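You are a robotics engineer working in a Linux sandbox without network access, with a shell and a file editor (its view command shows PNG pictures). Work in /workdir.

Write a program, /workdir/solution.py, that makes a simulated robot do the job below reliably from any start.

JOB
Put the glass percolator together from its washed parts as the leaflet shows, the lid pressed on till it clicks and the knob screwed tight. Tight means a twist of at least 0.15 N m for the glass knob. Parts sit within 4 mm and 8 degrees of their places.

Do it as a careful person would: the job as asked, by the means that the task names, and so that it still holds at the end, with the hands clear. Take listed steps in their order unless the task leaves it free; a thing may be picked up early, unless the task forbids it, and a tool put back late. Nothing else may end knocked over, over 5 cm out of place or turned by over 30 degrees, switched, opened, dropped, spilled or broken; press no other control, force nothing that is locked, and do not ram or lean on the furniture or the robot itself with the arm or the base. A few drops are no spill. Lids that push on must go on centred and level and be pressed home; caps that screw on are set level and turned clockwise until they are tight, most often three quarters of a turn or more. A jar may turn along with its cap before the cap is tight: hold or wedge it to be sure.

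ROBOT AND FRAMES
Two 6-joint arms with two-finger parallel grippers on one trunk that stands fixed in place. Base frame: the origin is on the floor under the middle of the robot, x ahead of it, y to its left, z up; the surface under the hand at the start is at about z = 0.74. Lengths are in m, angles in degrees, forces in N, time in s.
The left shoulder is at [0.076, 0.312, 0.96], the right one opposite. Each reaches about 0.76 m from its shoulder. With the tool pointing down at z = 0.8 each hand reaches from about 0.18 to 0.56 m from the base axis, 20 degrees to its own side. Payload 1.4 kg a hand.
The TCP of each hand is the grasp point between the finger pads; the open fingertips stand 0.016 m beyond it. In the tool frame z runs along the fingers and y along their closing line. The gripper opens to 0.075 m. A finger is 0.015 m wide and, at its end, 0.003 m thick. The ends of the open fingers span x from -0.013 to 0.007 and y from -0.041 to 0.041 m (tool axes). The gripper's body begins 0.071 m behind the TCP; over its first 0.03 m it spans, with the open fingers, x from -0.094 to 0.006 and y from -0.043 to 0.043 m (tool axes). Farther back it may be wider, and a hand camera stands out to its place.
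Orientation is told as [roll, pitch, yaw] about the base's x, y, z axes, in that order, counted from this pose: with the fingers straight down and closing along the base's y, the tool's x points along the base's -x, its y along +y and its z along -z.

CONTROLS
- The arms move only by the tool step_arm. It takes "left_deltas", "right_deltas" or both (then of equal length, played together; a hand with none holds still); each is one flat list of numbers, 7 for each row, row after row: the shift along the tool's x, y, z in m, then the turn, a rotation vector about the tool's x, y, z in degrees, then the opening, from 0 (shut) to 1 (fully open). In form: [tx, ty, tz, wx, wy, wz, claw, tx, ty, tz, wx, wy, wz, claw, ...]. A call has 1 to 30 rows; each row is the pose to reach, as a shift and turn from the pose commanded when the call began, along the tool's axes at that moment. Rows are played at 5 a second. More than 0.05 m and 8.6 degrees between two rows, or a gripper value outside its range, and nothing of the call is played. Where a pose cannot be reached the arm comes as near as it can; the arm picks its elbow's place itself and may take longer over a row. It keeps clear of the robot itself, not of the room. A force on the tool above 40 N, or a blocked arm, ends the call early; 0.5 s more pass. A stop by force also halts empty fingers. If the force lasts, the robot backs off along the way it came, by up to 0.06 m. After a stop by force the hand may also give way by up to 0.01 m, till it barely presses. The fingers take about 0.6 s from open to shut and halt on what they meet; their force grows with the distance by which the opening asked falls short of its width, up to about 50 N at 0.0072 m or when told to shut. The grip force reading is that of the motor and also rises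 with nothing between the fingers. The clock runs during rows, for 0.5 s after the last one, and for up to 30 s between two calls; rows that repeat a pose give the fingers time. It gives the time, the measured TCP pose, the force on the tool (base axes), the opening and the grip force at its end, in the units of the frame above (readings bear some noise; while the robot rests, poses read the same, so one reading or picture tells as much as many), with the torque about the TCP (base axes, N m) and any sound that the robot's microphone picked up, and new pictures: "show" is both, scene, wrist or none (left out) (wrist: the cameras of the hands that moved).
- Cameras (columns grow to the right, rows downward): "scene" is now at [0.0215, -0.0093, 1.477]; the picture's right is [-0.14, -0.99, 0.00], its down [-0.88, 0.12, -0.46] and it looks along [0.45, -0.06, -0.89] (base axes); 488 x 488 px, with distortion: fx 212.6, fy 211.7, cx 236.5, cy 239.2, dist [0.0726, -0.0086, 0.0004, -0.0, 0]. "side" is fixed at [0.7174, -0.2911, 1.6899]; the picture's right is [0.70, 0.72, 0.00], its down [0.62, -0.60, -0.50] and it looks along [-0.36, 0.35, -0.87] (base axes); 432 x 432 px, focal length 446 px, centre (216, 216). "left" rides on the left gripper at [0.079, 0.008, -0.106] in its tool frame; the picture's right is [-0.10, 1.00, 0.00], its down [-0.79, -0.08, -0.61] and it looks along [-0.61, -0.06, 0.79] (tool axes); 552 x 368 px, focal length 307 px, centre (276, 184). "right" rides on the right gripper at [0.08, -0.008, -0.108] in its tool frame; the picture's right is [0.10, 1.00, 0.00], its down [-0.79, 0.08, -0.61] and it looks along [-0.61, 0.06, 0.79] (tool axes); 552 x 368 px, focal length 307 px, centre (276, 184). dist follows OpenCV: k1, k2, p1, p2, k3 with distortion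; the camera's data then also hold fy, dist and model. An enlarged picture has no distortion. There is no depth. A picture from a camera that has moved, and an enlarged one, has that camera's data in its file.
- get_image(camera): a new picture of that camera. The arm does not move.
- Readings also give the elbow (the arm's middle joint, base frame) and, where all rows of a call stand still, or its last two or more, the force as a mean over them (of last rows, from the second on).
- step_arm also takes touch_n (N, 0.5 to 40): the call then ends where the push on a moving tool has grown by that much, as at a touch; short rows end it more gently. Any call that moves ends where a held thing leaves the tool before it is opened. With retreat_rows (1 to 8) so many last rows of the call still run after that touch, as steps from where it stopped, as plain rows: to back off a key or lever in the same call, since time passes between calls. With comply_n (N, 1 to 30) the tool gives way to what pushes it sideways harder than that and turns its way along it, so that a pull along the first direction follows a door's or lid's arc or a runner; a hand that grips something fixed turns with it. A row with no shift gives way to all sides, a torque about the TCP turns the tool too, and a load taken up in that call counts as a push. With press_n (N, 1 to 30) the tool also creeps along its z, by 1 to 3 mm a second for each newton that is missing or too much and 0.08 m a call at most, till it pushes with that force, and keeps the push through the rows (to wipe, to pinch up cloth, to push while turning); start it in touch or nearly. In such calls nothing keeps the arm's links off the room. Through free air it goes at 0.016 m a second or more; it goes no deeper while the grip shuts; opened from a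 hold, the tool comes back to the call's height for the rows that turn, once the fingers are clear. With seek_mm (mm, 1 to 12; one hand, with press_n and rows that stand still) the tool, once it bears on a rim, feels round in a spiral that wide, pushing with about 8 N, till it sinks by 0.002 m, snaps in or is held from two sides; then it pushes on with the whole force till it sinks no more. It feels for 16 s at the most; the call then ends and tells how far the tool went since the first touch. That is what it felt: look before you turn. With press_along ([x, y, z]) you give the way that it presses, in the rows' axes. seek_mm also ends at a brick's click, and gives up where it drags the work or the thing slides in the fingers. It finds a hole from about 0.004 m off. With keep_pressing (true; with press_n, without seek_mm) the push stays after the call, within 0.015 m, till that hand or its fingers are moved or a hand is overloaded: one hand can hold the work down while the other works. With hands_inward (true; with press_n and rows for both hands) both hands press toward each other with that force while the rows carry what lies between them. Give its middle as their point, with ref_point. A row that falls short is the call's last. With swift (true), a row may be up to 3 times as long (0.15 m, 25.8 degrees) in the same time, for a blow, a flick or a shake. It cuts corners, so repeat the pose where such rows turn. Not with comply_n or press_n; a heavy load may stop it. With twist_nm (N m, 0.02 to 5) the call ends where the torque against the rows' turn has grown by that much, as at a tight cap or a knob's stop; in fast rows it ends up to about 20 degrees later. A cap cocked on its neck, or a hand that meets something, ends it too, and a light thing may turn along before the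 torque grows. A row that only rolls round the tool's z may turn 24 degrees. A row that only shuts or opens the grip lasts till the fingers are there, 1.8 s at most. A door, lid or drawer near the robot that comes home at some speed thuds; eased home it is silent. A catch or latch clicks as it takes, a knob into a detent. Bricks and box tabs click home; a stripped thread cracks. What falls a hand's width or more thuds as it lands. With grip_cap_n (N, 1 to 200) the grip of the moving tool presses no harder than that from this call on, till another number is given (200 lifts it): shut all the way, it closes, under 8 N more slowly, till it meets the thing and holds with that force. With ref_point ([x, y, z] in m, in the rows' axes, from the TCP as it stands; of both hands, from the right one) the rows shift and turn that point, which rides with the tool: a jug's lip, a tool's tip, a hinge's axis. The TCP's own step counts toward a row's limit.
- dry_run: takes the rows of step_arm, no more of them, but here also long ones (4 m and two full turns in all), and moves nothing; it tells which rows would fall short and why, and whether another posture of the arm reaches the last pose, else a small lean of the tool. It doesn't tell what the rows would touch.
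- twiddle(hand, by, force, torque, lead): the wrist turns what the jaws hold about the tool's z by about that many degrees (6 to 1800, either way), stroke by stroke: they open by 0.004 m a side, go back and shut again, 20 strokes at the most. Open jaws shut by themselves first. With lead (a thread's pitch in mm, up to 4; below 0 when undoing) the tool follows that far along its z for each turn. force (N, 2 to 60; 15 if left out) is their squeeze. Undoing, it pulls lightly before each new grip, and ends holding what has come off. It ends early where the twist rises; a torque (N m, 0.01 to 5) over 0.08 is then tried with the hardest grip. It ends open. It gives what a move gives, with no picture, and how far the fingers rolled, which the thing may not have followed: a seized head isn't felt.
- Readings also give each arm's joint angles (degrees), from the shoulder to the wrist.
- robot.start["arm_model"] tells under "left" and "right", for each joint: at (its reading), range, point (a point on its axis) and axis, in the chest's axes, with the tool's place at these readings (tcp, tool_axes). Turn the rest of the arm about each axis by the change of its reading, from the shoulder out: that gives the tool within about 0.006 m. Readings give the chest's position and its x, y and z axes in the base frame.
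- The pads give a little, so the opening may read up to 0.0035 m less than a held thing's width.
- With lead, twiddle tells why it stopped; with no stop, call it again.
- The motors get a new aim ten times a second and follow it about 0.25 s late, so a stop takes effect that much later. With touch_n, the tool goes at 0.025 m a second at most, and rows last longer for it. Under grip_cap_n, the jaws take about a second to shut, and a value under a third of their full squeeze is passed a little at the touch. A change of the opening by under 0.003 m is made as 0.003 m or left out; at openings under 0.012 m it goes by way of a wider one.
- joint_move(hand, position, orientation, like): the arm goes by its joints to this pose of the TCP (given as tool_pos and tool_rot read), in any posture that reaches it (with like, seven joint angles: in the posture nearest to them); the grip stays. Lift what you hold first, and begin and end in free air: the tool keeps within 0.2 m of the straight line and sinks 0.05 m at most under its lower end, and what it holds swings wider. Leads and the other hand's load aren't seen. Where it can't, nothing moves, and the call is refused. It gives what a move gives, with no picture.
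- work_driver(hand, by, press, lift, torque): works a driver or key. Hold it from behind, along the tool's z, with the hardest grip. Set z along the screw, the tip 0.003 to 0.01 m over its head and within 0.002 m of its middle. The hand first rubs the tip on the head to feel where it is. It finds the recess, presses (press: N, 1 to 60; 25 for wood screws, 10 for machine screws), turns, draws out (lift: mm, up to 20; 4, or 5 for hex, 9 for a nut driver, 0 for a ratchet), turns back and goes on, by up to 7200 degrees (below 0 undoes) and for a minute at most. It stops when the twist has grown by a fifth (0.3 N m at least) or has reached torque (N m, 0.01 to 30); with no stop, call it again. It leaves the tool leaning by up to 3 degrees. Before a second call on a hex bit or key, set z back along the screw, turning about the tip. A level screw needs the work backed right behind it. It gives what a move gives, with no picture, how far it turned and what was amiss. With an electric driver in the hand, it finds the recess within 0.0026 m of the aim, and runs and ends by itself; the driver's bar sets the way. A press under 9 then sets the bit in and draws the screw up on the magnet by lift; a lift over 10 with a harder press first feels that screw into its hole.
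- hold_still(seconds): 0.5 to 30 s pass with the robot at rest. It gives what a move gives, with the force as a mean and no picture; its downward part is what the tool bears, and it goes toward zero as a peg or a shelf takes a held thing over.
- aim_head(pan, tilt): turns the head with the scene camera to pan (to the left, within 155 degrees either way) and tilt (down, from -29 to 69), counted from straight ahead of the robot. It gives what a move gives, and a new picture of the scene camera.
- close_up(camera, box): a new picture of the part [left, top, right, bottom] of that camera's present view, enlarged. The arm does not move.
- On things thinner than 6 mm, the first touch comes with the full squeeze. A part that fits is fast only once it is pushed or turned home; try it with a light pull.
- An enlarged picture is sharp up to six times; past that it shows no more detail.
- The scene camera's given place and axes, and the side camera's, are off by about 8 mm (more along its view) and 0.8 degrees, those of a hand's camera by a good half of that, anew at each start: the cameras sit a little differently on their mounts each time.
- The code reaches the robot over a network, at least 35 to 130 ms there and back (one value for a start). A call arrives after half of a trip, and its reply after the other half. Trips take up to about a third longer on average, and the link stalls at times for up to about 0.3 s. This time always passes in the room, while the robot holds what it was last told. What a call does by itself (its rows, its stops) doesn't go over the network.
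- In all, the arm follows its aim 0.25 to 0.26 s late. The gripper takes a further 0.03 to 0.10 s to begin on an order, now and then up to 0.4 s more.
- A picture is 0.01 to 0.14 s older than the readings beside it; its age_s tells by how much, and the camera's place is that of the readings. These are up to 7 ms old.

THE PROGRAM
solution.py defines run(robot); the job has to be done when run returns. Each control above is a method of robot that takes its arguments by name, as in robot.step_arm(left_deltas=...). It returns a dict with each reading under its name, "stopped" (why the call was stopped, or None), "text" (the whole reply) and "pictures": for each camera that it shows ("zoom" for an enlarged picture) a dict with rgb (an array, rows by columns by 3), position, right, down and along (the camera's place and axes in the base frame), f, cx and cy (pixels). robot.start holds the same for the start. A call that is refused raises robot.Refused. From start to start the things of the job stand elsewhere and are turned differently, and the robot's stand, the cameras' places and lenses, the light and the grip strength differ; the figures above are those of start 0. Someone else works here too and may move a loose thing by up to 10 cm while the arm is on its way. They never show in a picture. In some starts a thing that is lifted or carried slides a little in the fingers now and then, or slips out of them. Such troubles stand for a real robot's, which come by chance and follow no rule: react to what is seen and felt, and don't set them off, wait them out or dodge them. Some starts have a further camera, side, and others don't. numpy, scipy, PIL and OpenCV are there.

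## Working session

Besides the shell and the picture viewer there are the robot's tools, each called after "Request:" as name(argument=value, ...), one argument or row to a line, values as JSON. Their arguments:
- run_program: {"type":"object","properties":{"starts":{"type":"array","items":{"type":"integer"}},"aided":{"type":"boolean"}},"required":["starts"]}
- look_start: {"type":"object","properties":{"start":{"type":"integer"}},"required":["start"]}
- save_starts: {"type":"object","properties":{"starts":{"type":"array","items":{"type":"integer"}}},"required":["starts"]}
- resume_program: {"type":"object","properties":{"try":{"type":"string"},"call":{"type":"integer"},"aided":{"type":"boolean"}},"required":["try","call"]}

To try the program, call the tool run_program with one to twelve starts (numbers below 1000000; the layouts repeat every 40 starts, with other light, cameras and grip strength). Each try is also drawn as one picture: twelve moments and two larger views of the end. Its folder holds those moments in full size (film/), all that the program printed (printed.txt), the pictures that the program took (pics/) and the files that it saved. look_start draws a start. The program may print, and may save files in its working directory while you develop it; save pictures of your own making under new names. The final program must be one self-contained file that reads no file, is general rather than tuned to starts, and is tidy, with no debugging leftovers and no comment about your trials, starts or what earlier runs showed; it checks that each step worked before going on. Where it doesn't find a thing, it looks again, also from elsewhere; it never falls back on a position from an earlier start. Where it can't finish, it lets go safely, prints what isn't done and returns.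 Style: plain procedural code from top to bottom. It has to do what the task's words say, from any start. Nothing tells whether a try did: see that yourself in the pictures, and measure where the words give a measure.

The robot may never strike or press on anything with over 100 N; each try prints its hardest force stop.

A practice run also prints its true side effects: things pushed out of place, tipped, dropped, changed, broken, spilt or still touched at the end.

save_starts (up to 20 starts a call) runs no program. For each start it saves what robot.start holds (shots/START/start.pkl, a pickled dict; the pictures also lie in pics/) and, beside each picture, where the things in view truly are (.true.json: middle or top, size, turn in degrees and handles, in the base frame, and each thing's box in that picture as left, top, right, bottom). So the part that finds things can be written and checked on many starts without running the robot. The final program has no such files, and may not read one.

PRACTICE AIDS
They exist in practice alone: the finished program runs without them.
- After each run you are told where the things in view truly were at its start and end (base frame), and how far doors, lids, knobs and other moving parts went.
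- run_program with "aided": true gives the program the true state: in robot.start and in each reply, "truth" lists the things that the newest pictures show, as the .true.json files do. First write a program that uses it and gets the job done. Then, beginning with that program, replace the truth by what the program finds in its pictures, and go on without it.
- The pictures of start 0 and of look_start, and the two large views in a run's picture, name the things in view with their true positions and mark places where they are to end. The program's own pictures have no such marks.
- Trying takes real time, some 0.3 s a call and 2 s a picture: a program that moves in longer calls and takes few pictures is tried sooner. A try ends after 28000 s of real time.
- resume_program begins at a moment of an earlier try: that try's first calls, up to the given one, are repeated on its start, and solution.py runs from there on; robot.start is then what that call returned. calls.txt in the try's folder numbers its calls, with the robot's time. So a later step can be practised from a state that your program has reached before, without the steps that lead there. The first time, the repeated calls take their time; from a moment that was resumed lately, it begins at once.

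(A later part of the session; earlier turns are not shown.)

```bash
cd /workdir; cat src/a_head.py src/b_arm.py
```

```text
"""Put the glass percolator together.

The head camera finds the parts. Each part is then picked and set in its place under the eye of the hand's
own camera, which fits edge models of the parts to its pictures. Lengths are in m and angles in degrees,
except in the edge models, which are written in mm. Poses are 4 x 4 frames in the base frame; a part's own
frame has its origin in the middle of its underside and z along its axis.
"""
import cv2
import numpy as np
from scipy.spatial import ConvexHull
from scipy.spatial.transform import Rotation

TABLE = 0.74
UP = np.array([0.0, 0.0, 1.0])
DOWN = np.diag([-1.0, 1.0, -1.0])
HANDS = ("left", "right")
FULL_GAP = 0.075

POT, STEM, SPRING, COLLAR = "percolator pot", "pump stem", "basket spring", "brass collar"
BASKET, FILTER, PLATE, LID = "coffee basket", "mesh filter", "spreader plate", "pot lid"
RING, KNOB = "sealing ring", "glass knob"
ORDER = (STEM, SPRING, COLLAR, BASKET, FILTER, PLATE, LID, RING, KNOB)

# Outer radius and height of each part.
SIZE = {POT: (0.046, 0.133), STEM: (0.028, 0.142), SPRING: (0.007, 0.018), COLLAR: (0.010, 0.009),
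        BASKET: (0.030, 0.036), FILTER: (0.0265, 0.020), PLATE: (0.030, 0.015), LID: (0.046, 0.032),
        RING: (0.020, 0.004), KNOB: (0.019, 0.028)}


class Trouble(Exception):
    """A step did not work out."""


# ---------------------------------------------------------------- geometry

def unit(v):
    return v / np.linalg.norm(v, axis=-1, keepdims=True)


def turn(vector):
    return Rotation.from_rotvec(vector).as_matrix()


def turn_of(rot):
    return Rotation.from_matrix(rot).as_rotvec()


def frame(rot, pos):
    out = np.zeros(np.broadcast_shapes(np.shape(rot)[:-2], np.shape(pos)[:-1]) + (4, 4))
    out[..., :3, :3], out[..., :3, 3], out[..., 3, 3] = rot, pos, 1
    return out


def upright(pos):
    return frame(np.eye(3), pos)


def shifted(pose, by):
    return frame(pose[..., :3, :3], pose[..., :3, 3] + by)


def carry(pose, points):
    return points @ np.swapaxes(pose[..., :3, :3], -1, -2) + (pose[:3, 3] if pose.ndim == 2 else pose[..., None, :3, 3])


def swing(a, b):
    """The smallest rotation that takes direction a to direction b."""
    cross = np.cross(a, b)
    return turn(unit(cross + 1e-12) * np.arctan2(np.linalg.norm(cross), a @ b))


def angle_between(a, b):
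    return np.degrees(np.arctan2(np.linalg.norm(np.cross(a, b)), a @ b))


def attitude(yaw, pitch, roll=0.0):
    angles = np.stack(np.broadcast_arrays(roll, pitch, yaw), -1)
    return Rotation.from_euler("xyz", angles.reshape(-1, 3), degrees=True).as_matrix().reshape(angles.shape + (3,)) @ DOWN


def heading(v):
    return np.degrees(np.arctan2(v[..., 1], v[..., 0]))


def level(yaw):
    return np.stack([np.cos(np.radians(yaw)), np.sin(np.radians(yaw)), 0.0 * yaw], -1)


# ---------------------------------------------------------------- the arms

JOINTS = [0, 1, 3, 4, 5, 6]
FRICTION = np.array([0.52, 1.6, 1.0, 1.3, 1.15, 0.92])
STIFFNESS = np.radians([80.0, 80, 80, 10, 10, 10])
# The elbow's range. Nearer to the straight arm than this, the hand does not go where it is sent.
ELBOW = 34.0, 150.0


def new_arm(robot, hand):
    """The state of one arm. q is what its motors read; error is how far its joints (degrees) and its base
    (degrees about x and y, mm) truly lie from what they read, and doubt is the covariance of that."""
    start = robot.start
    given = {key: np.array(value, float) for key, value in start["arm_model"][hand].items()}
    arm = {"robot": robot, "hand": hand, "at": given["at"][JOINTS], "limits": given["range"][JOINTS].T,
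           "axis": unit(given["axis"][JOINTS]), "point": given["point"][JOINTS],
           "tool": frame(Rotation.from_matrix(given["tool_axes"].T).as_matrix(), given["tcp"]),
           "chest": upright(start["chest position"]), "drift": np.eye(4), "error": np.zeros(11),
           "sag": np.zeros(6), "friction": FRICTION.copy(), "kick": np.array([FRICTION, FRICTION]),
           "gap": FULL_GAP, "held": None, "heard": "", "adrift": False, "idle": [], "stiff": []}
    arm["base"] = carry(arm["chest"], arm["point"][0])
    note_reading(arm, start)
    arm["aim"] = arm["q"]
    return arm


def forward(arm, q):
    """For joint angles (any number of sets): the tool's pose, and each joint's axis and a point on it."""
    angles = np.radians(q - arm["at"])[..., None, None]
    pose = np.broadcast_to(arm["drift"] @ arm["chest"], np.shape(q)[:-1] + (4, 4))
    axes, points = [], []
    for j, (axis, point) in enumerate(zip(arm["axis"], arm["point"])):
        axes.append(pose[..., :3, :3] @ axis)
        points.append(pose[..., :3, :3] @ point + pose[..., :3, 3])
        k = np.cross(np.eye(3), axis)
        rot = np.eye(3) + np.sin(angles[..., j, :, :]) * k + (1 - np.cos(angles[..., j, :, :])) * (k @ k)
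        pose = pose @ frame(rot, point - rot @ point)
    return pose @ arm["tool"], np.stack(axes, -2), np.stack(points, -2)


def jacobian(axes, points, at):
    """Shift of the point (m) and turn (rad) for a degree of each joint."""
    return np.radians(np.swapaxes(np.concatenate([np.cross(axes, at[..., None, :] - points), axes], -1), -1, -2))


def inverse(arm, goal, seed=None, margin=3.0):
    """Joint angles for tool poses, and by how much (m) each is missed."""
    low, high = arm["limits"] + [[margin], [-margin]]
    low[2], high[2] = ELBOW
    if seed is None:
        seed = np.zeros(goal.shape[:-2] + (6,)) + [0, 45, 85, 30, 90, 0]
        seed[..., 0] = heading(goal[..., :3, 3] - arm["base"]) * arm["axis"][0, 2]
    q = np.clip(seed + np.zeros(goal.shape[:-2] + (6,)), low, high)
    weight = np.array([1, 1, 1, 0.3, 0.3, 0.3])
    for _ in range(30):
        pose, axes, points = forward(arm, q)
        spin = turn_of((goal[..., :3, :3] @ np.swapaxes(pose[..., :3, :3], -1, -2)).reshape(-1, 3, 3))
        error = np.concatenate([goal[..., :3, 3] - pose[..., :3, 3], spin.reshape(q.shape[:-1] + (3,))], -1) * weight
        if np.abs(error).max() < 1e-5:
            break
        jac = jacobian(axes, points, pose[..., :3, 3]) * weight[:, None]
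        for _ in range(2):
            back = np.swapaxes(jac, -1, -2)
            step = np.linalg.solve(back @ jac + 2e-8 * np.eye(6), back @ error[..., None])[..., 0]
            jac = jac * ~((q <= low) & (step < 0) | (q >= high) & (step > 0))[..., None, :]
        q = np.clip(q + step / np.maximum(1, np.abs(step).max(-1, keepdims=True) / 25), low, high)
    return q, np.linalg.norm(error, axis=-1)


def note_reading(arm, reply):
    hand = arm["hand"]
    q = np.array(reply[hand + "_joint angles"])[JOINTS]
    pose, axes, points = forward(arm, q)
    jac = jacobian(axes, points, pose[:3, 3])[:3]
    rounding = carry(arm["drift"], np.array(reply[hand + "_tool_pos"])) - pose[:3, 3]
    arm["q"] = q + jac.T @ np.linalg.solve(jac @ jac.T + 1e-6 * np.eye(3), rounding)
    arm["opening"], arm["force"] = reply[hand + "_finger_gap"], np.array(reply[hand + "_contact_force"])
    arm["reply"] = reply


def joints(arm):
    return arm["q"] + arm["error"][:6]


def tool_pose(arm):
    return forward(arm, joints(arm))[0]


def send(arm, aims, gap=None, **options):
    """Play motor aims, one to a row."""
    arm["gap"] = arm["gap"] if gap is None else gap
    aims = np.clip(aims, arm["limits"][0] + 0.3, arm["limits"][1] - 0.3)
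    aims[:, 2] = np.maximum(aims[:, 2], ELBOW[0] - 3)
    poses = [forward(arm, arm["aim"])[0]]
    for pose in forward(arm, aims)[0]:
        shift, spin = pose[:3, 3] - poses[-1][:3, 3], turn_of(pose[:3, :3] @ poses[-1][:3, :3].T)
        count = int(max(np.linalg.norm(shift) / 0.045, np.degrees(np.linalg.norm(spin)) / 8)) + 1
        poses += [frame(turn(-spin * k / count) @ pose[:3, :3], pose[:3, 3] - shift * k / count) for k in range(count)][::-1]
    arm["aim"] = aims[-1]
    for first in range(0, len(poses) - 1, 30):
        steps = np.linalg.inv(poses[first]) @ np.array(poses[first + 1:first + 31])
        claw = np.full(len(steps), min(arm["gap"] / FULL_GAP, 1.0))
        rows = np.c_[steps[:, :3, 3], np.degrees(turn_of(steps[:, :3, :3])), claw]
        try:
            reply = arm["robot"].step_arm(**{arm["hand"] + "_deltas": rows.ravel().tolist()}, **options)
        except arm["robot"].Refused as refusal:
            arm["aim"], arm["adrift"] = arm["q"], True
            raise Trouble("a move of the %s arm was refused: %s" % (arm["hand"], refusal)) from refusal
        arm["heard"] += " " + (reply.get("heard") or "")
        for each in (arm, arm["other"]):
            note_reading(each, reply)
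        if reply["stopped"] or "out of reach" in reply["text"]:
            for each in (arm, arm["other"]) if reply["stopped"] else (arm,):
                each["aim"] = each["q"]
            arm["adrift"] |= not reply["stopped"]
            if "left the tool" in (reply["stopped"] or ""):
                arm["held"] = None
            raise Trouble("the %s arm stopped: %s" % (arm["hand"], reply["stopped"] or "out of reach"))


def take_up_aim(arm):
    """After a row that fell short, where the motors are aimed is not known. A move by the joints sets it afresh."""
    robot, hand, reply = arm["robot"], arm["hand"], arm["reply"]
    try:
        reply = robot.joint_move(hand=hand, position=reply[hand + "_tool_pos"], orientation=reply[hand + "_tool_rot"],
                                 like=reply[hand + "_joint angles"])
    except robot.Refused:
        return
    arm["aim"], arm["adrift"] = arm["q"], False
    note_reading(arm, reply)


def glide(arm, path, gap=None, pace=1.0, free=True):
    """Go through these joint angles. Each motor is aimed ahead by as much as its friction holds it back,
    which is learnt from the moves that end in free air."""
    path = np.vstack([joints(arm), path]) - arm["error"][:6]
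    fine = np.vstack([np.linspace(a, b, 12, endpoint=False) for a, b in zip(path, path[1:])] + [path[-1]])
    poses = forward(arm, fine)[0]
    spin = np.degrees(np.linalg.norm(turn_of(poses[1:, :3, :3] @ np.swapaxes(poses[:-1, :3, :3], 1, 2)), axis=1))
    shift = np.linalg.norm(np.diff(poses[:, :3, 3], axis=0), axis=1)
    length = np.r_[0, np.cumsum(np.max([shift / 0.022, spin / 4.0, np.abs(np.diff(fine, axis=0)).max(1) / 5], 0) + 1e-9)]
    share = np.linspace(0, 1, int(length[-1] / pace) + 3)
    share -= 0.08 * np.sin(2 * np.pi * share) - 0.12 * share * (1 - share)
    rows = np.array([np.interp(share * length[-1], length, column) for column in fine.T]).T
    way, aims = np.zeros(6), []
    for before, row in zip(rows, rows[1:]):
        way = np.clip(way + (row - before) / 0.25, -1, 1)
        aims.append(row + arm["sag"] + way * arm["friction"])
    send(arm, aims + [aims[-1]] * 2 + [rows[-1] + arm["sag"]], gap)
    moved = np.abs(rows[-1] - rows[max(0, len(rows) - 4)]) > 0.8
    short = np.clip(rows[-1] - arm["q"], -0.6, 0.6) * moved * free
    arm["sag"] += 0.2 * short
    arm["friction"] = np.clip(arm["friction"] + 0.2 * short * way, 0.5 * FRICTION, 2 * FRICTION)


def set_gap(arm, gap, **options):
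    send(arm, [arm["q"] + arm["sag"]] * 3, gap, **options)


def way_to(arm, point, goal, used):
    """By how much these three joints have to turn to bring a point that rides with the tool to the goal."""
    step = np.zeros(6)
    for _ in range(2):
        pose, axes, points = forward(arm, joints(arm) + step)
        at = carry(pose, point)
        step[used] += np.linalg.solve(jacobian(axes, points, at)[:3, used], goal - at)
    return step


def creep(arm, step, tolerance):
    """Turn the joints by small angles, with short kicks against their friction, till each is within its tolerance."""
    goal = arm["q"] + step
    for _ in range(10):
        before, want = arm["q"], np.abs(goal - arm["q"])
        way = np.sign(goal - before) * (want > tolerance)
        if not way.any():
            break
        side = (way > 0).astype(int), np.arange(6)
        rest = np.where(way == 0, goal, before) + arm["sag"]
        send(arm, [rest + way * (arm["kick"][side] + 1.2 * want)] * 2 + [rest + way * want])
        short = np.abs(way) * want - (arm["q"] - before) * way
        arm["kick"][side] += np.clip(0.5 * short + 0.06 * FRICTION * (short > 0.75 * want), -0.15, 0.25)
        arm["kick"] = np.clip(arm["kick"], 0.4 * FRICTION, 2.2 * FRICTION)


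def strain(arm, q, point, force):
    """How far the motors have to be aimed beyond q for the tool to exert this force at a point of its own."""
    pose, axes, points = forward(arm, q)
    return force @ np.degrees(jacobian(axes, points, carry(pose, point))[:3]) / STIFFNESS


def shove(arm, poses, point, force):
    """Move through these poses while pushing straight down with a point of the tool."""
    path = inverse(arm, poses, joints(arm), 1.0)[0]
    lead = arm["sag"] - arm["error"][:6] + np.clip((path[-1] - joints(arm)) / 0.25, -1, 1) * arm["friction"]
    aims = [q + lead + strain(arm, q, point, -force * UP) for q in path]
    send(arm, aims + aims[-1:] * 2)


def press(arm, point, force):
    """Push straight down with a point of the tool."""
    aim = arm["q"] + arm["sag"] + strain(arm, joints(arm), point, -force * UP)
    send(arm, list(np.linspace(arm["aim"], aim, 4)[1:]) + [aim] * 2)
```

```bash
cd /workdir; cat src/h_place.py
```

```text
# ---------------------------------------------------------------- setting a part in its place

STEM_TOP, NECK_TOP = 0.146, 0.157
# Heights above the table: of what the part has to go over, and of its underside when it is let go and when seated.
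PLACE = {STEM: (0.132, 0.005, 0.004), SPRING: (STEM_TOP, 0.075, 0.062), COLLAR: (STEM_TOP, 0.083, 0.080),
         BASKET: (STEM_TOP, 0.092, 0.089), FILTER: (STEM_TOP, 0.098, 0.091), PLATE: (STEM_TOP, 0.127, 0.125),
         LID: (STEM_TOP, 0.127, 0.125), RING: (0.163, 0.161, 0.143), KNOB: (NECK_TOP, 0.1535, 0.147)}
# These have room at first, and have to be lined up only at this height: with the pot's floor, the basket's tube, the pot's rim.
NARROWS = {STEM: 0.03, FILTER: 0.125, LID: SIZE[POT][1]}
THREADED = (SPRING, COLLAR, BASKET, FILTER, PLATE)
HOVER, RING_BIAS, RING_FORK = 0.007, 0.001, 0.0315
# How the ring may catch on the lid's neck: its tilt, and how far it hangs out to its low side.
RING_SLANTS = (15, 0), (23, 0), (31, 0.002), (33, 0.008), (34, 0.0135)


def release_height(name, pitch):
    """How low the part can be brought before it is let go, without the fingers meeting the pot's rim."""
    loose = PLACE[name][1]
    if name in (LID, RING, KNOB):
        return loose
    corners = both_fingers(np.array([FINGER_BODIES[0][4:], FINGER_WAIST, FINGER_BODIES[1][4:5] + FINGER_BODIES[1][6:]]), GRIP[name][0] + 0.008)[0]
    edges = np.vstack([np.linspace(corners[0, 1], corners[1, 1]), np.linspace(corners[1, 1], corners[2, 1]),
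                       np.linspace(corners[0, 3], corners[1, 3]), np.linspace(corners[1, 3], corners[2, 3])])
    points = carry(grip_pose(name, np.array([0, 0, loose]), 0, pitch), edges / 1000)
    return loose + max(0, 0.134 - points[np.hypot(*points[:, :2].T) > 0.04, 2].min())


def best_place(world, arm, name, pitch):
    """The best yaw to set the part into the pot with, and its cost."""
    pot = world["parts"][POT][:3, 3]
    yaws = heading(pot - arm["base"]) + YAWS
    entry, loose = PLACE[name][0], release_height(name, pitch)
    goals = grip_pose(name, pot + UP * loose, yaws, pitch)
    cost = postures(world, arm, goals, UP * (entry + 0.025 - loose), GRIP[name][0] + 0.006, (POT, name))[1]
    return yaws[cost.argmin()], cost.min()


def stack_solids(world, pot, skip=None):
    return [(MODELS[POT]["profile"], pot)] + [(MODELS[name]["profile"], pot @ pose) for name, pose in world["stack"].items()
                                              if name not in (skip, SPRING)]


def held_solid(arm):
    return [(MODELS[arm["held"]]["profile"], tool_pose(arm) @ arm["grasp"])] if arm["held"] not in (None, SPRING) else []


def see_pot(world, arm, aside):
    """Find the pot in the hand's camera by its rim, or by its lid once that is on."""
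    known, lift = world["parts"][POT], UP * PLACE[LID][2]
    name = LID if LID in world["stack"] else POT
    solids = held_solid(arm) + [(MODELS[part]["profile"], known @ pose) for part, pose in world["stack"].items() if part in (RING, KNOB)]
    for window in (aside, aside + 0.012):
        seen, score, cov = look(arm, name, shifted(known, lift) if name == LID else known, window, solids)
        if score > GOOD[name]:
            break
    else:
        distrust(arm)
        raise Trouble("the pot is not where it was")
    lever = np.eye(6)
    if name == POT:
        lever[:3, 3:] = np.cross(np.eye(3), -lift)
        seen = seen @ upright(lift)
    if aside > 0.01:
        seen = learn(arm, seen, lever @ cov @ lever.T, known[:3, 3] + lift)
    world["parts"][POT] = frame(known[:3, :3], seen[:3, 3] - lift)


def come_to_pot(world, arm, goals, gap=None):
    """Move to one of these tool poses, or near it, and find the pot from there."""
    top = world["parts"][POT][:3, 3] + UP * SIZE[POT][1]
    rim = top + SIZE[POT][0] * level(np.arange(0, 360, 15))
    travel(world, arm, vantage(world, arm, goals, rim, unsure(arm, top) / 2, gap or arm["opening"]), gap)
    if arm["held"]:
        check_grip(arm)
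    see_pot(world, arm, unsure(arm, top))


def see_stacked(world, arm, name, slack, above=0.0):
    """Measure how a part stands in the pot: in its seat, or up to so much above it. Gives the share of it that was found."""
    pot, m = world["parts"][POT], MODELS[name]
    pose = pot @ world["stack"][name]
    points = carry(pose, m["at"][m["at"][:, 2] > 0.1] if name == STEM else m["at"])
    pic = snap(arm, np.vstack([points, points + UP * above]), 0.006)
    pic["solids"] = stack_solids(world, pot, name) + held_solid(arm)
    guesses = [pose] + [shifted(pose, pic["camera"][:3, :2] @ shift * project(pic, pose[:3, 3])[1] / pic["f"])
                        for _, shift in slide(m, pose, pic, 40)]
    guesses += [shifted(pose, UP * height) for height in np.arange(0.004, above, 0.004)]
    guesses = [each for guess in guesses for each in spun(guess, (0, 90, 180, 270) if name == SPRING else (0,))]
    pose, score, _ = max((fit(m, guess, [pic], slack, pot @ upright(UP * PLACE[name][2]) if above == 0 else guess) for guess in guesses),
                         key=lambda x: x[1])
    if score > 0.2:
        world["stack"][name] = np.linalg.inv(pot) @ pose
    return score


def see_stem(world, arm):
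    return see_stacked(world, arm, STEM, (0.001, 0.001, 0.0004, 0.7, 0.7, 0.01))


def check_seat(world, arm, name, yaw, pitch):
    """See whether a part has slid down the stem to its seat. One that hangs above it is taken hold of, to be set anew.
    Gives whether it was to be seen."""
    seat = PLACE[name][2]
    score = see_stacked(world, arm, name, (0.0015, 0.0015, 0.004, 3, 3, 20 if name == SPRING else 0.01), STEM_TOP - seat + 0.004)
    pose = world["parts"][POT] @ world["stack"][name]
    if score > GOOD[name] + 0.1 * (name == SPRING) and world["stack"][name][2, 3] > max(seat + 0.004, release_height(name, pitch) - 0.003):
        goal = grip_pose(name, pose[:3, 3], yaw, pitch)
        reach(arm, frame(goal[:3, :3], np.r_[goal[:2, 3], tool_pose(arm)[2, 3]]), gap=GRIP[name][0] + 0.008, pace=0.5)
        reach(arm, goal, pace=0.3, free=False)
        grip(arm, name, pose)
        del world["stack"][name]
        raise Trouble("the %s hangs above its seat" % name)
    world["stack"][name] = upright(UP * seat)
    return score > GOOD[name]


def target(world, name, height):
    """The point at that height on the axis that the part has to follow, and the way of that axis."""
    guide = world["parts"][POT] @ (world["stack"][STEM] if name in THREADED else np.eye(4))
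    return carry(guide, UP * (world["parts"][POT][2, 3] + height - guide[2, 3])), guide[:3, 2]


def hold_at(arm, at, axis, yaw):
    """The tool's pose that holds the part's underside at that point, along that axis."""
    if arm["held"] == RING:
        axis = turn(level(yaw) * np.radians(-4)) @ axis
    held = tool_pose(arm) @ arm["grasp"]
    rot = swing(held[:3, 2], axis) @ tool_pose(arm)[:3, :3]
    rot = turn(axis * np.radians((yaw - heading(rot[:, 1]) + 270) % 360 - 180)) @ rot
    return frame(rot, at - rot @ arm["grasp"][:3, 3])


def line_up(world, arm, name, yaw, entry):
    """Bring the part over its place, so that a turn of the shoulder alone will thread it on at that height."""
    enough = {STEM: 0.002, LID: 0.0008, KNOB: 0.0009}.get(name, 0.0006)
    reach(arm, hold_at(arm, *target(world, name, entry + HOVER), yaw), pace=0.5)
    for _ in range(10):
        if name != STEM:
            # Deep in the pot, the stem is seen through glass, which bends its outline.
            check_grip(arm)
        see_pot(world, arm, 0.005)
        at, axis = target(world, name, entry)
        if name == RING:
            # Squeezed at its wall and seen at a slant, the ring looks nearer than it is.
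            at = at - RING_BIAS * level(yaw)
        held = tool_pose(arm) @ arm["grasp"]
        step = way_to(arm, arm["grasp"][:3, 3], at, [0, 1, 3])
        miss = np.abs(step[[0, 3]] * [0.0075, 0.0043]).max()
        note("line", name, step=step[[0, 1, 3]], miss=miss * 1000, q=arm["q"])
        if held[2, 3] < at[2] + 0.002 or angle_between(held[:3, 2], axis) > (8 if name == RING else 3.5):
            rise(arm, 0.012, pace=0.5)
            reach(arm, hold_at(arm, *target(world, name, entry + HOVER), yaw), pace=0.3)
        elif miss < enough:
            return
        else:
            creep(arm, step * [1, 0, 1, 1, 1, 1], np.array([0.04, 9, 9, 0.09, 9, 9]))
    if miss > enough + 0.001:
        raise Trouble("the %s cannot be lined up" % name)


def height_of(world, arm):
    """How high the held part's underside is above the pot's."""
    return (tool_pose(arm) @ arm["grasp"])[2, 3] - world["parts"][POT][2, 3]


def sink(world, arm, height):
    """Lower the held part to that height by the shoulder alone, pressing with a few newtons at most. Did it get there?"""
    start = arm["q"] + arm["sag"]
    name = arm["held"]
    step = way_to(arm, arm["grasp"][:3, 3], target(world, name, height)[0], [0, 1, 3])[1]
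    shoulder = np.eye(6)[1]
    for lead in (0.7, 1.0, 1.3, 1.6):
        aims = [start + shoulder * (lead * arm["friction"][1] + share * step) for share in (0.3, 0.6, 0.8, 1, 1, 1)]
        send(arm, aims[0 if lead < 1 else 3:])
        if height_of(world, arm) < height + 0.002:
            break
    send(arm, [arm["q"] + arm["sag"]])
    return height_of(world, arm) < height + 0.003


def press_lid(arm):
    """Press the lid down, harder step by step, till it clicks."""
    middle = carry(arm["grasp"], UP * 0.025)
    for force in (6, 10, 14, 17, 20, 23, 26, 29):
        press(arm, middle, force)
        if "snap" in arm["heard"] or "click" in arm["heard"]:
            break
    press(arm, middle, 0)
    note("pressed", LID, force=force)
    if "snap" not in arm["heard"] and "click" not in arm["heard"]:
        raise Trouble("the lid does not click")


def see_knob(world, arm):
    """How far the knob stands above its seat, or None where it does not stand level on the lid."""
    score = see_stacked(world, arm, KNOB, (0.001, 0.001, 0.004, 4, 4, 0.01), 0.01)
    knob, world["stack"][KNOB] = world["stack"][KNOB], upright(UP * PLACE[KNOB][2])
    return knob[2, 3] - PLACE[KNOB][2] if score > GOOD[KNOB] and angle_between(knob[:3, 2], UP) < 8 else None


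def see_ring(world, arm):
    """Find the ring flat on the lid or caught aslant on its neck. Gives its pose from the pot's foot, along the
    base's axes, and the share of it that was found."""
    pot, m = world["parts"][POT][:3, 3], MODELS[RING]
    pic = snap(arm, pot[None] + UP * 0.15, 0.036)
    pic["solids"] = stack_solids(world, world["parts"][POT], RING)
    flat = fit(m, upright(pot + UP * PLACE[RING][2]), [pic], (0.0015, 0.0015, 0.0008, 1.5, 1.5, 0.01))
    guesses = [frame(turn(level(way + 90) * np.radians(tilt)), pot + UP * 0.1517 + aside * level(way))
               for way in range(0, 360, 20) for tilt, aside in RING_SLANTS]
    caught = max([fit(m, guess, [pic], (0.002, 0.002, 0.004, 6, 6, 0.01)) for guess in guesses]
                 + [locate(m, guesses, pic, 0.006, 0, 12)], key=lambda x: x[1])
    note("ring", RING, flat=flat[1], caught=caught[1], at=(caught[0][:3, 3] - pot) * 1000, tilt_=np.degrees(caught[0][:2, 2]))
    pose, score, _ = flat if flat[1] > caught[1] - 0.05 else caught
    return shifted(pose, -pot), score


def turn_across(world, arm, way, gap):
    """Turn the hand above the lid so that its fingers close along that way, as nearly as they can. Gives the tool's turn."""
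    pot = world["parts"][POT][:3, 3]
    yaws, pitches = heading(pot - arm["base"]) + YAWS, PLACE_PITCHES[:, None]
    rots = attitude(yaws, pitches)
    q, cost = postures(world, arm, frame(rots, pot + UP * 0.18 - rots @ TIP), UP * -0.035, gap, (POT,))
    cost += 8 * (level(yaws) @ way) ** 2 + slant_cost(pitches)
    if cost.min() == np.inf:
        raise Trouble("the hand has no room above the lid")
    best = np.unravel_index(cost.argmin(), cost.shape)
    travel(world, arm, q[best], gap)
    see_pot(world, arm, 0.008)
    return rots[best]


def push_ring(world, arm, high):
    """Push the ring down the neck with a fingertip on either side of it, beginning on its highest point."""
    out = unit(high * [1, 1, 0])
    rot = turn_across(world, arm, out, RING_FORK)
    pot = world["parts"][POT][:3, 3]
    start = pot + out * min(high @ out - RING_WALL + 0.001, 0) + UP * (max(high[2], NECK_TOP) + 0.004)
    reach(arm, frame(rot, start - rot @ TIP), pace=0.5)
    see_pot(world, arm, 0.004)
    start, pot = start + world["parts"][POT][:3, 3] - pot, world["parts"][POT][:3, 3]
    settle(arm, TIP, start, 0.0007, 0.003)
    if np.hypot(*(start - pot)[:2]) > 0.001:
        reach(arm, frame(rot, pot + UP * (NECK_TOP + 0.001) - rot @ TIP), pace=0.3, free=False)
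        settle(arm, TIP, pot + UP * (NECK_TOP + 0.001), 0.0007, 0.003)
    note("fork", RING, off=1000 * (carry(tool_pose(arm), TIP) - pot), askew=np.degrees(np.arccos(abs(rot[:, 1] @ out))))
    reach(arm, frame(rot, pot + UP * 0.146 - rot @ TIP), pace=0.3, free=False)
    note("forked", RING, off=1000 * (carry(tool_pose(arm), TIP) - pot))
    rise(arm, 0.025, pace=0.5)


def take_ring(world, arm, ring, high):
    """Take the ring by the highest point of its wall."""
    rot = turn_across(world, arm, unit(ring[:3, 2] * [1, 1, 0]), wide_gap(RING))
    pot = world["parts"][POT][:3, 3]
    at = pot + np.r_[high[:2], max(high[2] - 0.006, NECK_TOP + 0.001)]
    for height in (0.01, 0):
        reach(arm, frame(rot, at + UP * height - rot @ TIP), pace=0.3)
        settle(arm, TIP, at + UP * height, 0.001, 0.001 + height)
    set_gap(arm, 0, grip_cap_n=GRIP[RING][2])
    arm["held"], arm["grasp"] = RING, np.linalg.inv(tool_pose(arm)) @ shifted(ring, pot)


def seat_ring(world, arm, yaw, pitch):
    """See to it that the ring lies flat on the lid. Gives whether it is on the lid at all."""
    for _ in range(6):
        for aside in (0, 35, -35):
            rot = attitude(yaw + aside, pitch)
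            travel(world, arm, inverse(arm, frame(rot, world["parts"][POT][:3, 3] + UP * 0.19 - rot @ TIP))[0], 0.05)
            see_pot(world, arm, 0.005)
            ring, score = see_ring(world, arm)
            if score > 0.4:
                break
        else:
            return False
        if ring[2, 3] < PLACE[RING][2] + 0.002:
            return True
        high = carry(ring, UP * SIZE[RING][1]) + RING_WALL * unit(UP - ring[:3, 2] * ring[2, 2] + 1e-9)
        if np.hypot(*ring[:2, 3]) > 0.005:
            take_ring(world, arm, ring, high)
            raise Trouble("the ring hangs beside the lid's neck")
        push_ring(world, arm, high)
    raise Trouble("the ring does not go down")


def held_pitch(arm):
    """The hand's pitch when the part that it holds is upright."""
    return np.degrees(np.arctan2(arm["grasp"][0, 2], -arm["grasp"][2, 2]))


def viewpoint(world, arm, name):
    """The yaw and pitch at which this hand works best on the part in the pot."""
    places = [best_place(world, arm, name, pitch) for pitch in PLACE_PITCHES]
    k = (np.array(places)[:, 1] + slant_cost(PLACE_PITCHES)).argmin()
    return places[k][0], PLACE_PITCHES[k]


def in_place(world, arm, name):
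    """See with the hand, which is above the pot, whether the part is where it belongs."""
    if name == STEM:
        return see_stem(world, arm) > 0.25
    if name == KNOB:
        return see_knob(world, arm) is not None
    yaw, pitch = viewpoint(world, arm, name)
    return seat_ring(world, arm, yaw, pitch) if name == RING else check_seat(world, arm, name, yaw, pitch)


def place(world, arm, name):
    """Set the held part in its place and let it go."""
    world["over pot"], pitch = name, held_pitch(arm)
    yaw = best_place(world, arm, name, pitch)[0]
    entry, loose, seat = PLACE[name][0], release_height(name, pitch), PLACE[name][2]
    aside = level(yaw + 90) * (SIZE[name][0] + 0.015) * (1 if arm["hand"] == "left" else -1)
    above = world["parts"][POT][:3, 3] + UP * (entry + 0.025)
    come_to_pot(world, arm, [hold_at(arm, above + side * aside, UP, yaw) for side in (1, -1, 0)])
    if name in THREADED:
        see_stem(world, arm)
    above = target(world, name, entry + 0.02)
    reach(arm, hold_at(arm, *above, yaw), pace=0.7)
    if name in NARROWS:
        check_grip(arm)
        settle(arm, arm["grasp"][:3, 3], above[0], 0.0015, 0.01)
        entry = NARROWS[name]
    if name == RING:
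        # The finger inside the ring comes down on the lid's neck.
        loose = NECK_TOP + (tool_pose(arm) @ arm["grasp"])[2, 3] - carry(tool_pose(arm), FINGER_OUTLINE / 1000)[:, 2].min()
        entry = loose + 0.001
    line_up(world, arm, name, yaw, entry)
    arm["heard"] = ""
    entered = sink(world, arm, max(entry - 0.006, loose))
    note("entered", name, ok=entered)
    if entered and loose < entry - 0.006:
        reach(arm, hold_at(arm, *target(world, name, loose), yaw), pace=0.3, free=False)
    note("lowered", name)
    if not entered or height_of(world, arm) > loose + 0.015:
        raise Trouble("the %s does not go on" % name)
    if name == LID:
        press_lid(arm)
    let_go(arm, GRIP[name][0] + 0.008)
    world["stack"][name] = upright(UP * seat)
    rise(arm, 0.03 + max(STEM_TOP - loose - GRIP[name][1], 0), pace=0.5)
    note("released", name)
    see_pot(world, arm, 0.004)
    if name in THREADED:
        see_stem(world, arm)
        check_seat(world, arm, name, yaw, pitch)
    elif name != LID and not in_place(world, arm, name):
        del world["stack"][name]
        raise Trouble("the %s is not in its place" % name)
```

```bash
cd /workdir; cat src/k_main.py src/x_dev.py; sed -n 36,44p runs/057_start45/log.txt; sed -n 64,72p runs/057_start45/log.txt; ls runs/057_start45
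```

```text
# ---------------------------------------------------------------- the job

MOST_TROUBLES = 8


def back_off(world):
    """Bring both hands up clear of the work, and note it if a part has left the fingers."""
    for arm in world["arms"].values():
        if arm["adrift"]:
            take_up_aim(arm)
            world["margin"] += 0.003
        if not arm["held"] and arm["gap"] < arm["opening"] - 0.002:
            set_gap(arm, arm["opening"] + 0.01)
        centres, radii = body_balls(arm, joints(arm), arm["opening"], load(arm))
        by = TABLE + 0.18 - (centres[:, 2] - radii).min()
        if by > 0:
            goal = shifted(tool_pose(arm), stand_off(None, tool_pose(arm)[:3, 3]) * [1, 1, 0])
            rises = inverse(arm, shifted(goal, np.outer(np.linspace(0, by, 9)[1:], UP)), joints(arm), 1.0)[0]
            glide(arm, rises, pace=0.5)
        if arm["adrift"]:
            take_up_aim(arm)
            arm["adrift"] = False
        if arm["held"] and arm["opening"] < 0.001:
            let_go(arm, 0.03)


def search_areas(world):
    """The patches of the table to search, each with an arm and poses for it to look from. First come the places that
    the head camera cannot see: behind the pot, and along the robot's own body."""
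    for arm in world["arms"].values() if POT in world["parts"] else ():
        middle = world["parts"][POT][:3, 3] * [1.26, 1.26, 1]
        out = heading(middle - arm["base"])
        goals = [frame(turn(level(out - 90) * np.radians(lean)) @ attitude(out + yaw, 0),
                       middle + 0.22 * UP - lean / 220 * level(out) - 0.04 * level(out + yaw))
                 for lean in (0, 20, 35) for yaw in (0, 40, -40, 80, -80)]
        yield arm, goals, middle + 0.04 * level(np.array([180, 120, 240, 60, 300, 0]) + out)
    for x in (0.155, 0.38):
        for y in (0.16, 0.44, -0.16, -0.44):
            goals = [frame(attitude(0, pitch), [x + ahead, y, 0.94]) for pitch in (15, 0) for ahead in (0.07, 0.1)]
            corners = np.array([[x + dx, y + dy, TABLE] for dy in (-0.15, 0, 0.15) for dx in (0, 0.13)])
            yield world["arms"]["left" if y > 0 else "right"], goals, corners


def hand_views(world):
    """Look at the table with the hands, patch by patch."""
    table = world["table"].copy()
    edge, last = np.rint((VIEW_HIGH[0] - np.array([0.26, 0.152])) * VIEW_SCALE).astype(int)
    table[edge:last] = table[edge]
    for arm, goals, corners in search_areas(world):
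        gap = None if arm["held"] else 0.01
        try:
            view = vantage(world, arm, goals, corners, 0, gap or arm["opening"])
        except Trouble:
            continue
        park(world, arm["other"])
        travel(world, arm, view, gap)
        yield from_above([snap(arm, points, 0.03) for points in (corners[:4], corners[2:], corners + [0.13, 0, 0])], table)


def fell_into_place(world, name):
    """Look whether a part that has left the fingers above the pot has ended up where it belongs."""
    costs = place_costs(world, name)
    arm = world["arms"][min(costs, key=lambda hand: costs[hand].min())]
    park(world, arm["other"])
    come_to_pot(world, arm, [frame(attitude(*viewpoint(world, arm, name)), world["parts"][POT][:3, 3] + UP * 0.21)], 0.05)
    world["stack"][name] = upright(UP * PLACE[name][2])
    if in_place(world, arm, name):
        world["parts"].pop(name, None)
        return True
    del world["stack"][name]
    if name in world["parts"]:
        world["over pot"] = None
    return False


def search(world, name):
    """Find a part that the head camera does not show: it may be hidden."""
    spots = []
    for pic in hand_views(world):
        if POT in world["parts"]:
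            pic["table"] &= cv2.dilate(covered(pic, POT, world["parts"][POT]), disc(0.015)) == 0
        found, taken = find_parts(world, pic, loose_parts(world))
        if name in found:
            spots = [found[name]]
            break
        spots += [upright(at) for at in odd_spots(world, pic, taken, name)[:1]]
    if not spots:
        world["not at"] = []
        raise Trouble("the %s is nowhere to be seen" % name)
    world["parts"][name] = spots[0]
    world["rough"].add(name)


def set_aside(world, arm):
    """Set the held part down on the table, where it will be easy to take again."""
    name, pitch = arm["held"], np.clip(held_pitch(arm), PITCHES[0], PITCHES[-1])
    put_down(world, arm, *best_spot(world, arm, name, pitch, *rate_spots(world, name, tool_pose(arm)[:3, 3]))[1])


def advance(world, name, anew):
    """Make the next move with this part: into the pot, or first to a better place on the table.
    With anew, a part that is still in the hand is set down to be gripped afresh."""
    for arm in world["arms"].values():
        if arm["held"]:
            pitch = held_pitch(arm)
            askew = abs(arm["grasp"][1, 2]) > 0.25 or not -45 < pitch < -5
            awkward = anew or askew or best_place(world, arm, name, pitch)[1] > 6
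            return set_aside(world, arm) if awkward else place(world, arm, name)
    lost = name not in world["parts"] or name in world["rough"]
    if lost and name == world["over pot"] != LID and fell_into_place(world, name):
        return
    if name not in world["parts"]:
        return search(world, name)
    move = route(world, name)
    if move is None:
        return drag(world, name)
    arm, yaw, pitch, goal = move
    park(world, arm["other"])
    if pick(world, arm, name, yaw, pitch):
        return put_down(world, arm, *goal) if goal else place(world, arm, name)


def finish_step(world, name):
    """Go on with one part till it is in its place. After any trouble, back off and look at everything again."""
    troubles = 0
    for _ in range(3 * MOST_TROUBLES):
        try:
            if world["stale"]:
                back_off(world)
                survey(world)
                world["stale"] = False
            if POT not in world["parts"]:
                search(world, POT)
            if name not in world["stack"]:
                advance(world, name, troubles % 2 == 0)
            if name in world["stack"]:
                return screw_knob(world) if name == KNOB else None
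        except Trouble as trouble:
            print("%s: %s" % (name, trouble))
            troubles, world["stale"] = troubles + 1, True
            if name == RING:
                # The ring counts only once it has been seen to lie flat.
                world["stack"].pop(RING, None)
            if troubles == MOST_TROUBLES:
                break
    raise Trouble("the %s could not be fitted" % name)


def clear_hands(world):
    """Set down what is still held, and fold both arms away."""
    for _ in range(3):
        try:
            back_off(world)
            for arm in world["arms"].values():
                if arm["held"]:
                    set_aside(world, arm)
            for arm in world["arms"].values():
                park(world, arm)
            return
        except Trouble as trouble:
            print("while clearing the hands: %s" % trouble)


def new_world(robot):
    """All that is known of the work. parts holds the poses of the pot and the loose parts, and stack those of the
    fitted parts in the pot's frame; rough names the parts whose place is only guessed."""
    arms = {hand: new_arm(robot, hand) for hand in HANDS}
    for hand, other in zip(HANDS, HANDS[::-1]):
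        arms[hand]["other"] = arms[other]
    for arm in arms.values():
        ready_arm(arm)
    return {"robot": robot, "arms": arms, "parts": {}, "stack": {}, "rough": set(), "boxes": [], "board": None,
            "spots": np.zeros((0, 3)), "not at": [], "failed": [], "over pot": None, "margin": 0.016, "stale": True}


def run(robot):
    world, to_do = new_world(robot), list(ORDER)
    try:
        for arm in world["arms"].values():
            find_mount(arm)
        while to_do:
            finish_step(world, to_do[0])
            print("fitted: the %s" % to_do.pop(0))
    except Trouble as trouble:
        print("giving up: %s" % trouble)
    clear_hands(world)
    print("not done: " + ", ".join(to_do) if to_do else "The percolator is put together.")


import pickle, time
LOGF=open('log.txt','w')
def log(*a): print(*a,file=LOGF,flush=True)
class Jpg(list):
    def append(s,x): list.append(s,(x[0],cv2.imencode('.jpg',x[1][...,::1])[1]))
PICS=Jpg(); TR={}; T0=time.time(); W={}
np.set_printoptions(precision=2,suppress=True,linewidth=200)
def truth(cam='scene'):
    r=W['robot'].get_image(camera=cam)
    for t in r.get('truth',[]):
        o=TR.get(t['name'])
        if o and t['name']!=W.get('name') and t['name'] not in W['world']['stack'] and np.linalg.norm(np.subtract(o['centre'],t['centre']))>0.004: log('  MOVED',W['robot'].n,t['name'],o['centre'],t['centre'],o['yaw'],t['yaw'],t['tilt'])
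        TR[t['name']]=t
    return r
def tpose(n):
    t=TR[n]; c=np.array(t['centre']); c[2]=t['foot_top_z'][0]
    if n==POT: c-=0.0118*level(t['yaw'])
    return frame(turn(UP*np.radians(t['yaw'])),c)
def note(what,name,**kw):
    s=' '.join('%s=%s'%(k,np.round(1.0*v,2)) for k,v in kw.items())
    if what not in('line','route','stroke') and (what!='twist' or kw['extra']>0.06 or kw['by']<13):
        arm=W['arm']; r=truth(arm['hand']); PICS.append((what+' '+name,r['pictures'][arm['hand']]['rgb']))
        if name in TR:
            t=TR[name]; s+=' true-pot %s z %.0f tilt %s'%(1000*(tpose(name)-tpose(POT))[:2,3],1000*(t['foot_top_z'][0]-TABLE),t['tilt'])
        if arm['held']:
            h=tool_pose(arm)@arm['grasp']; s+=' | bel %s'%(1000*(h-W['world']['parts'][POT])[:3,3])
        s+=' F %s'%arm['force'].round(0)
        if name==KNOB and KNOB in TR: s+=' yaws %s'%[TR[n]['yaw'] for n in (KNOB,LID,POT)]
        if what=='twist': PICS.pop()
    elif what=='twist': return
    log(' ',W['robot'].n,what,name.split()[1],s)
def overlay(m,pose,pic):
    pts,uv,normal,seen=outline(m,pose,pic); seen&=in_view(pic,pts,uv); im=(255*(pic["rgb"]/255.)**0.8).astype(np.uint8)
    if seen.any():
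        off,st=edge_offsets(pic,uv[seen],normal[seen],2)
        for (u,v),o,s in zip(uv[seen],off,st): cv2.circle(im,(int(u*16),int(v*16)),18,(0,255,0) if s>0.4 and abs(o)<1 else (255,0,255),-1,cv2.LINE_AA,4)
    return im
_snap=snap
def snap(arm,*a):
    W['pic']=_snap(arm,*a); return W['pic']
_look=look
def look(arm,name,pose,aside,solids=()):
    r=_look(arm,name,pose,aside,solids); PICS.append(('%s %.2f'%(name,r[1]),overlay(MODELS[name],r[0],W['pic'])))
    if VERB: log('   look',name,'s%.2f'%r[1],'d',1000*carry(r[0]-pose,MODELS[name]['at'].mean(0)),'tilt',np.degrees(r[0][:2,2]))
    return r
_ss=see_stacked
def see_stacked(world,arm,name,*a):
    s=_ss(world,arm,name,*a); p=world['stack'][name]; PICS.append(('in %s %.2f'%(name,s),overlay(MODELS[name],world['parts'][POT]@p,W['pic'])))
    if VERB: log('   stacked',name,'s%.2f'%s,'top',1000*world['parts'][POT][:3,:3]@carry(p,UP*SIZE[name][1]),'z %.1f'%(p[2,3]*1000),'tilt',np.degrees(p[:2,2]))
    return s
_nw=new_world
def new_world(robot):
    if RESUME: return restore(robot)
    W['robot']=robot; world=_nw(robot); W['world']=world; W['arm']=world['arms']['left']
    for t in robot.start.get('truth',[]): TR[t['name']]=t
    return world
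_fm=find_mount
def find_mount(arm):
    if not RESUME: log('mount',round(_fm(arm),2))
_tiles=head_tiles
def head_tiles(robot):
    t=_tiles(robot); truth(); W['ns']=W.get('ns',0)+1
    pickle.dump(([{k:p[k] for k in ('rgb','camera','f','centre','free')} for p in t],dict(TR)),open('tiles.pkl' if W['ns']==1 and not RESUME else 'again%d.pkl'%W['ns'],'wb')); return t
_fa=from_above
def from_above(tiles,table=None):
    p=_fa(tiles,table)
    if table is not None:
        W['nh']=W.get('nh',0)+1; pickle.dump(([{k:p[k] for k in ('rgb','camera','f','centre','free')} for p in tiles],dict(TR),table),open('hand%d.pkl'%W['nh'],'wb')); log('  hand view',W['robot'].n,p['camera'][:3,3])
    return p
_lt=look_tipped
def look_tipped(arm,name,at,aside):
    r=_lt(arm,name,at,aside); PICS.append(('tipped %s %.2f'%(name,r[1]),overlay(MODELS[name],r[0],W['pic']))); log('  tipped',name,'s%.2f'%r[1],'at',r[0][:3,3]*1000,'axis',r[0][:3,2]); return r
_survey=survey
def survey(world):
    _survey(world); log('survey',{n.split()[1]:(1000*(p-tpose(n))[:3,3]).round().tolist() for n,p in world['parts'].items() if n in TR})
_travel=travel
def travel(world,arm,*a):
    if 'park' not in [f.name for f in __import__('traceback').extract_stack()]: W['arm']=arm
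    _travel(world,arm,*a)
_pick=pick
def pick(world,arm,name,*a):
    r=_pick(world,arm,name,*a)
    if r: note('picked',name,grasp=arm['grasp'][:3,3]*1000,open=arm['opening']*1000,pitch=held_pitch(arm),roll=np.degrees(arm['grasp'][1,2]))
    return r
_back=back_off
def back_off(world):
    if world['parts'] and world['stale']: note('trouble',W['name'])
    _back(world)
class Count:
    def __init__(s,r): s.r=r; s.n=0; s.start=r.start; s.Refused=r.Refused
    def __getattr__(s,k):
        f=getattr(s.r,k)
        def g(**kw):
            s.n+=1; out=f(**kw)
            if k!='close_up' and k!='get_image' and (out.get('stopped') or re.search('click|thud|crack|sound|hear|reach',out['text'])): log('  !!',s.n,out.get('stopped'),re.findall('.*(?:click|thud|crack|sound|hear|reach).*',out['text']))
            return out
        return g
import re, traceback
MOVES=open('moves.txt','w')
_send=send
def send(arm,aims,gap=None,**o):
    try: _send(arm,aims,gap,**o)
    finally:
        a=np.array(aims); st=[f.name for f in traceback.extract_stack()][-5:-1]
        MOVES.write('%d %s %s n%d aim %s q %s tcp %s F %s sag %s\n'%(W['robot'].n,arm['hand'][0],'>'.join(st),len(a),a[max(0,len(a)-2)],arm['q'],(1000*tool_pose(arm)[:3,3]).round(1),arm['force'].round(0),arm['sag'])); MOVES.flush()
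def save(tag):
    w=W['world']; w['robot']=None
    for a in w['arms'].values(): a['robot']=None; a['reply']={k:v for k,v in a['reply'].items() if k!='pictures'}
    pickle.dump((w,TR,W.get('arm',{}).get('hand'),W.get('yaw')),open('state_%d.pkl'%W['robot'].n,'wb')); log('STATE',W['robot'].n,tag)
    for a in w['arms'].values(): a['robot']=W['robot']
    w['robot']=W['robot']
def restore(robot):
    import glob
    w,tr,hand,yaw=pickle.load(open(sorted(glob.glob('/workdir/runs/%s*/state_%d.pkl'%RESUME))[0],'rb')); TR.update(tr); robot.n=RESUME[1]
    w['robot']=robot; W.update(robot=robot,world=w,arm=w['arms'].get(hand,{}),yaw=yaw)
    w.setdefault('failed',[]); w.setdefault('over pot',None); w.setdefault('stale',False)
    for a in w['arms'].values(): a['robot']=robot; a.setdefault('adrift',False); a.setdefault('idle',[]); a.setdefault('stiff',[])
    for h,a in w['arms'].items():
        if 'at first' not in a:
            b=dict(a,error=np.zeros(11),drift=np.eye(4)); b['error'][7]=-1.0; b['doubt']=np.diag(np.square([0.7, 0.3, 0.3, 2.0, 1.3, 2.0, 0.25, 0.5, 25, 25, 15]))
            at = np.r_[b["base"][:2] * 0.7 + [0.36, 0], 0.8]; e = error_effect(b, inverse(b, frame(attitude(0, -20), at))[0], at)[:3]
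            correct(b, e, [0, 0, -3.7] - e @ b["error"], np.diag(np.square([16, 16, 4]))); a['at first']=b['error'],b['doubt']
    if FIX: FIX(w,robot)
    return w
_print=print
def print(*a,**k):
    if not str(a[0]).startswith('fitted'): _print(*a,**k)
    if not k: log('PRINT',W['robot'].n,*a)
_fs=finish_step
def finish_step(world,name):
    if name in world['stack'] and name!=KNOB: return
    if ORDER.index(name)>=UPTO: raise Trouble('upto')
    W['name']=name; save(name); _fs(world,name)
_run=run
def run(robot):
    try:
        _run(Count(robot)); truth(); print('END %.0fs'%(time.time()-T0),[(n.split()[1],round(1000*(TR[n]['foot_top_z'][0]-TABLE)),TR[n]['tilt']) for n in ORDER if n in TR])
    finally:
        for a in W['world']['arms'].values(): log(a['hand'],'err',a['error'],'kick',a['kick'].ravel())
        pickle.dump(list(PICS),open('pics.pkl','wb')); log('peak MB',__import__('resource').getrusage(0).ru_maxrss//1024)
UPTO=9; VERB=True; RESUME=None; FIX=None
   look pot lid s0.72 d [0.08 0.18 0.12] tilt [-0.35 -0.57]
pitch 0 force 33 t 0.308 lag [-0.63  9.5   4.77 -7.97 -3.37  2.55] F [ 0.  0. 33.] [101.0, -41.0, 90.0]
  !! 549 stopped in row 3 (right hand): the arm was blocked; the commanded pose is now the measured one []
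PRINT 549 glass knob: the right arm stopped: stopped in row 3 (right hand): the arm was blocked; the commanded pose is now the measured one
  550 trouble knob  true-pot [ 0.  -1.2] z 147 tilt 0 F [0. 1. 2.] yaws [99.0, -43.0, 90.0]
survey {'pot': [-9.0, 6.0, 0.0]}
   look pot lid s0.83 d [-2.22 -1.61  0.39] tilt [0.82 0.25]
air 0 0.022 lag [-0.42  0.2  -1.13  1.18 -0.46  0.98]
air 0 0.044 lag [-0.3   0.18 -1.03  1.14 -0.48  0.96]
pitch 0 force 27 t 0.299 lag [-1.02  7.99  3.61 -7.46 -2.39  2.82] F [-1. -1. 30.] [38.0, -102.0, 55.0]
pitch 0 force 27 t 0.327 lag [-1.02  7.96  3.76 -8.01 -2.26  2.67] F [-2.  0. 30.] [34.0, -106.0, 55.0]
   look pot lid s0.77 d [0.05 0.48 0.29] tilt [0.23 0.06]
  !! 656 stopped in row 3 (right hand): the arm was blocked; the commanded pose is now the measured one []
PRINT 656 glass knob: the right arm stopped: stopped in row 3 (right hand): the arm was blocked; the commanded pose is now the measured one
  657 trouble knob  true-pot [-0.23 -0.33] z 147 tilt 0 F [0. 1. 4.] yaws [33.0, -107.0, 55.0]
survey {'pot': [-9.0, 6.0, 0.0]}
   look pot lid s0.82 d [-1.96 -0.85  0.44] tilt [0.58 0.33]
air 0 0.009 lag [-0.66  0.11 -0.99  1.23 -0.16  1.12]
again1.pkl
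again2.pkl
again3.pkl
again4.pkl
again5.pkl
again6.pkl
again7.pkl
again8.pkl
calls.txt
film
film.png
log.txt
moves.txt
pics
pics.pkl
printed.txt
solution.py
state_428.pkl
```

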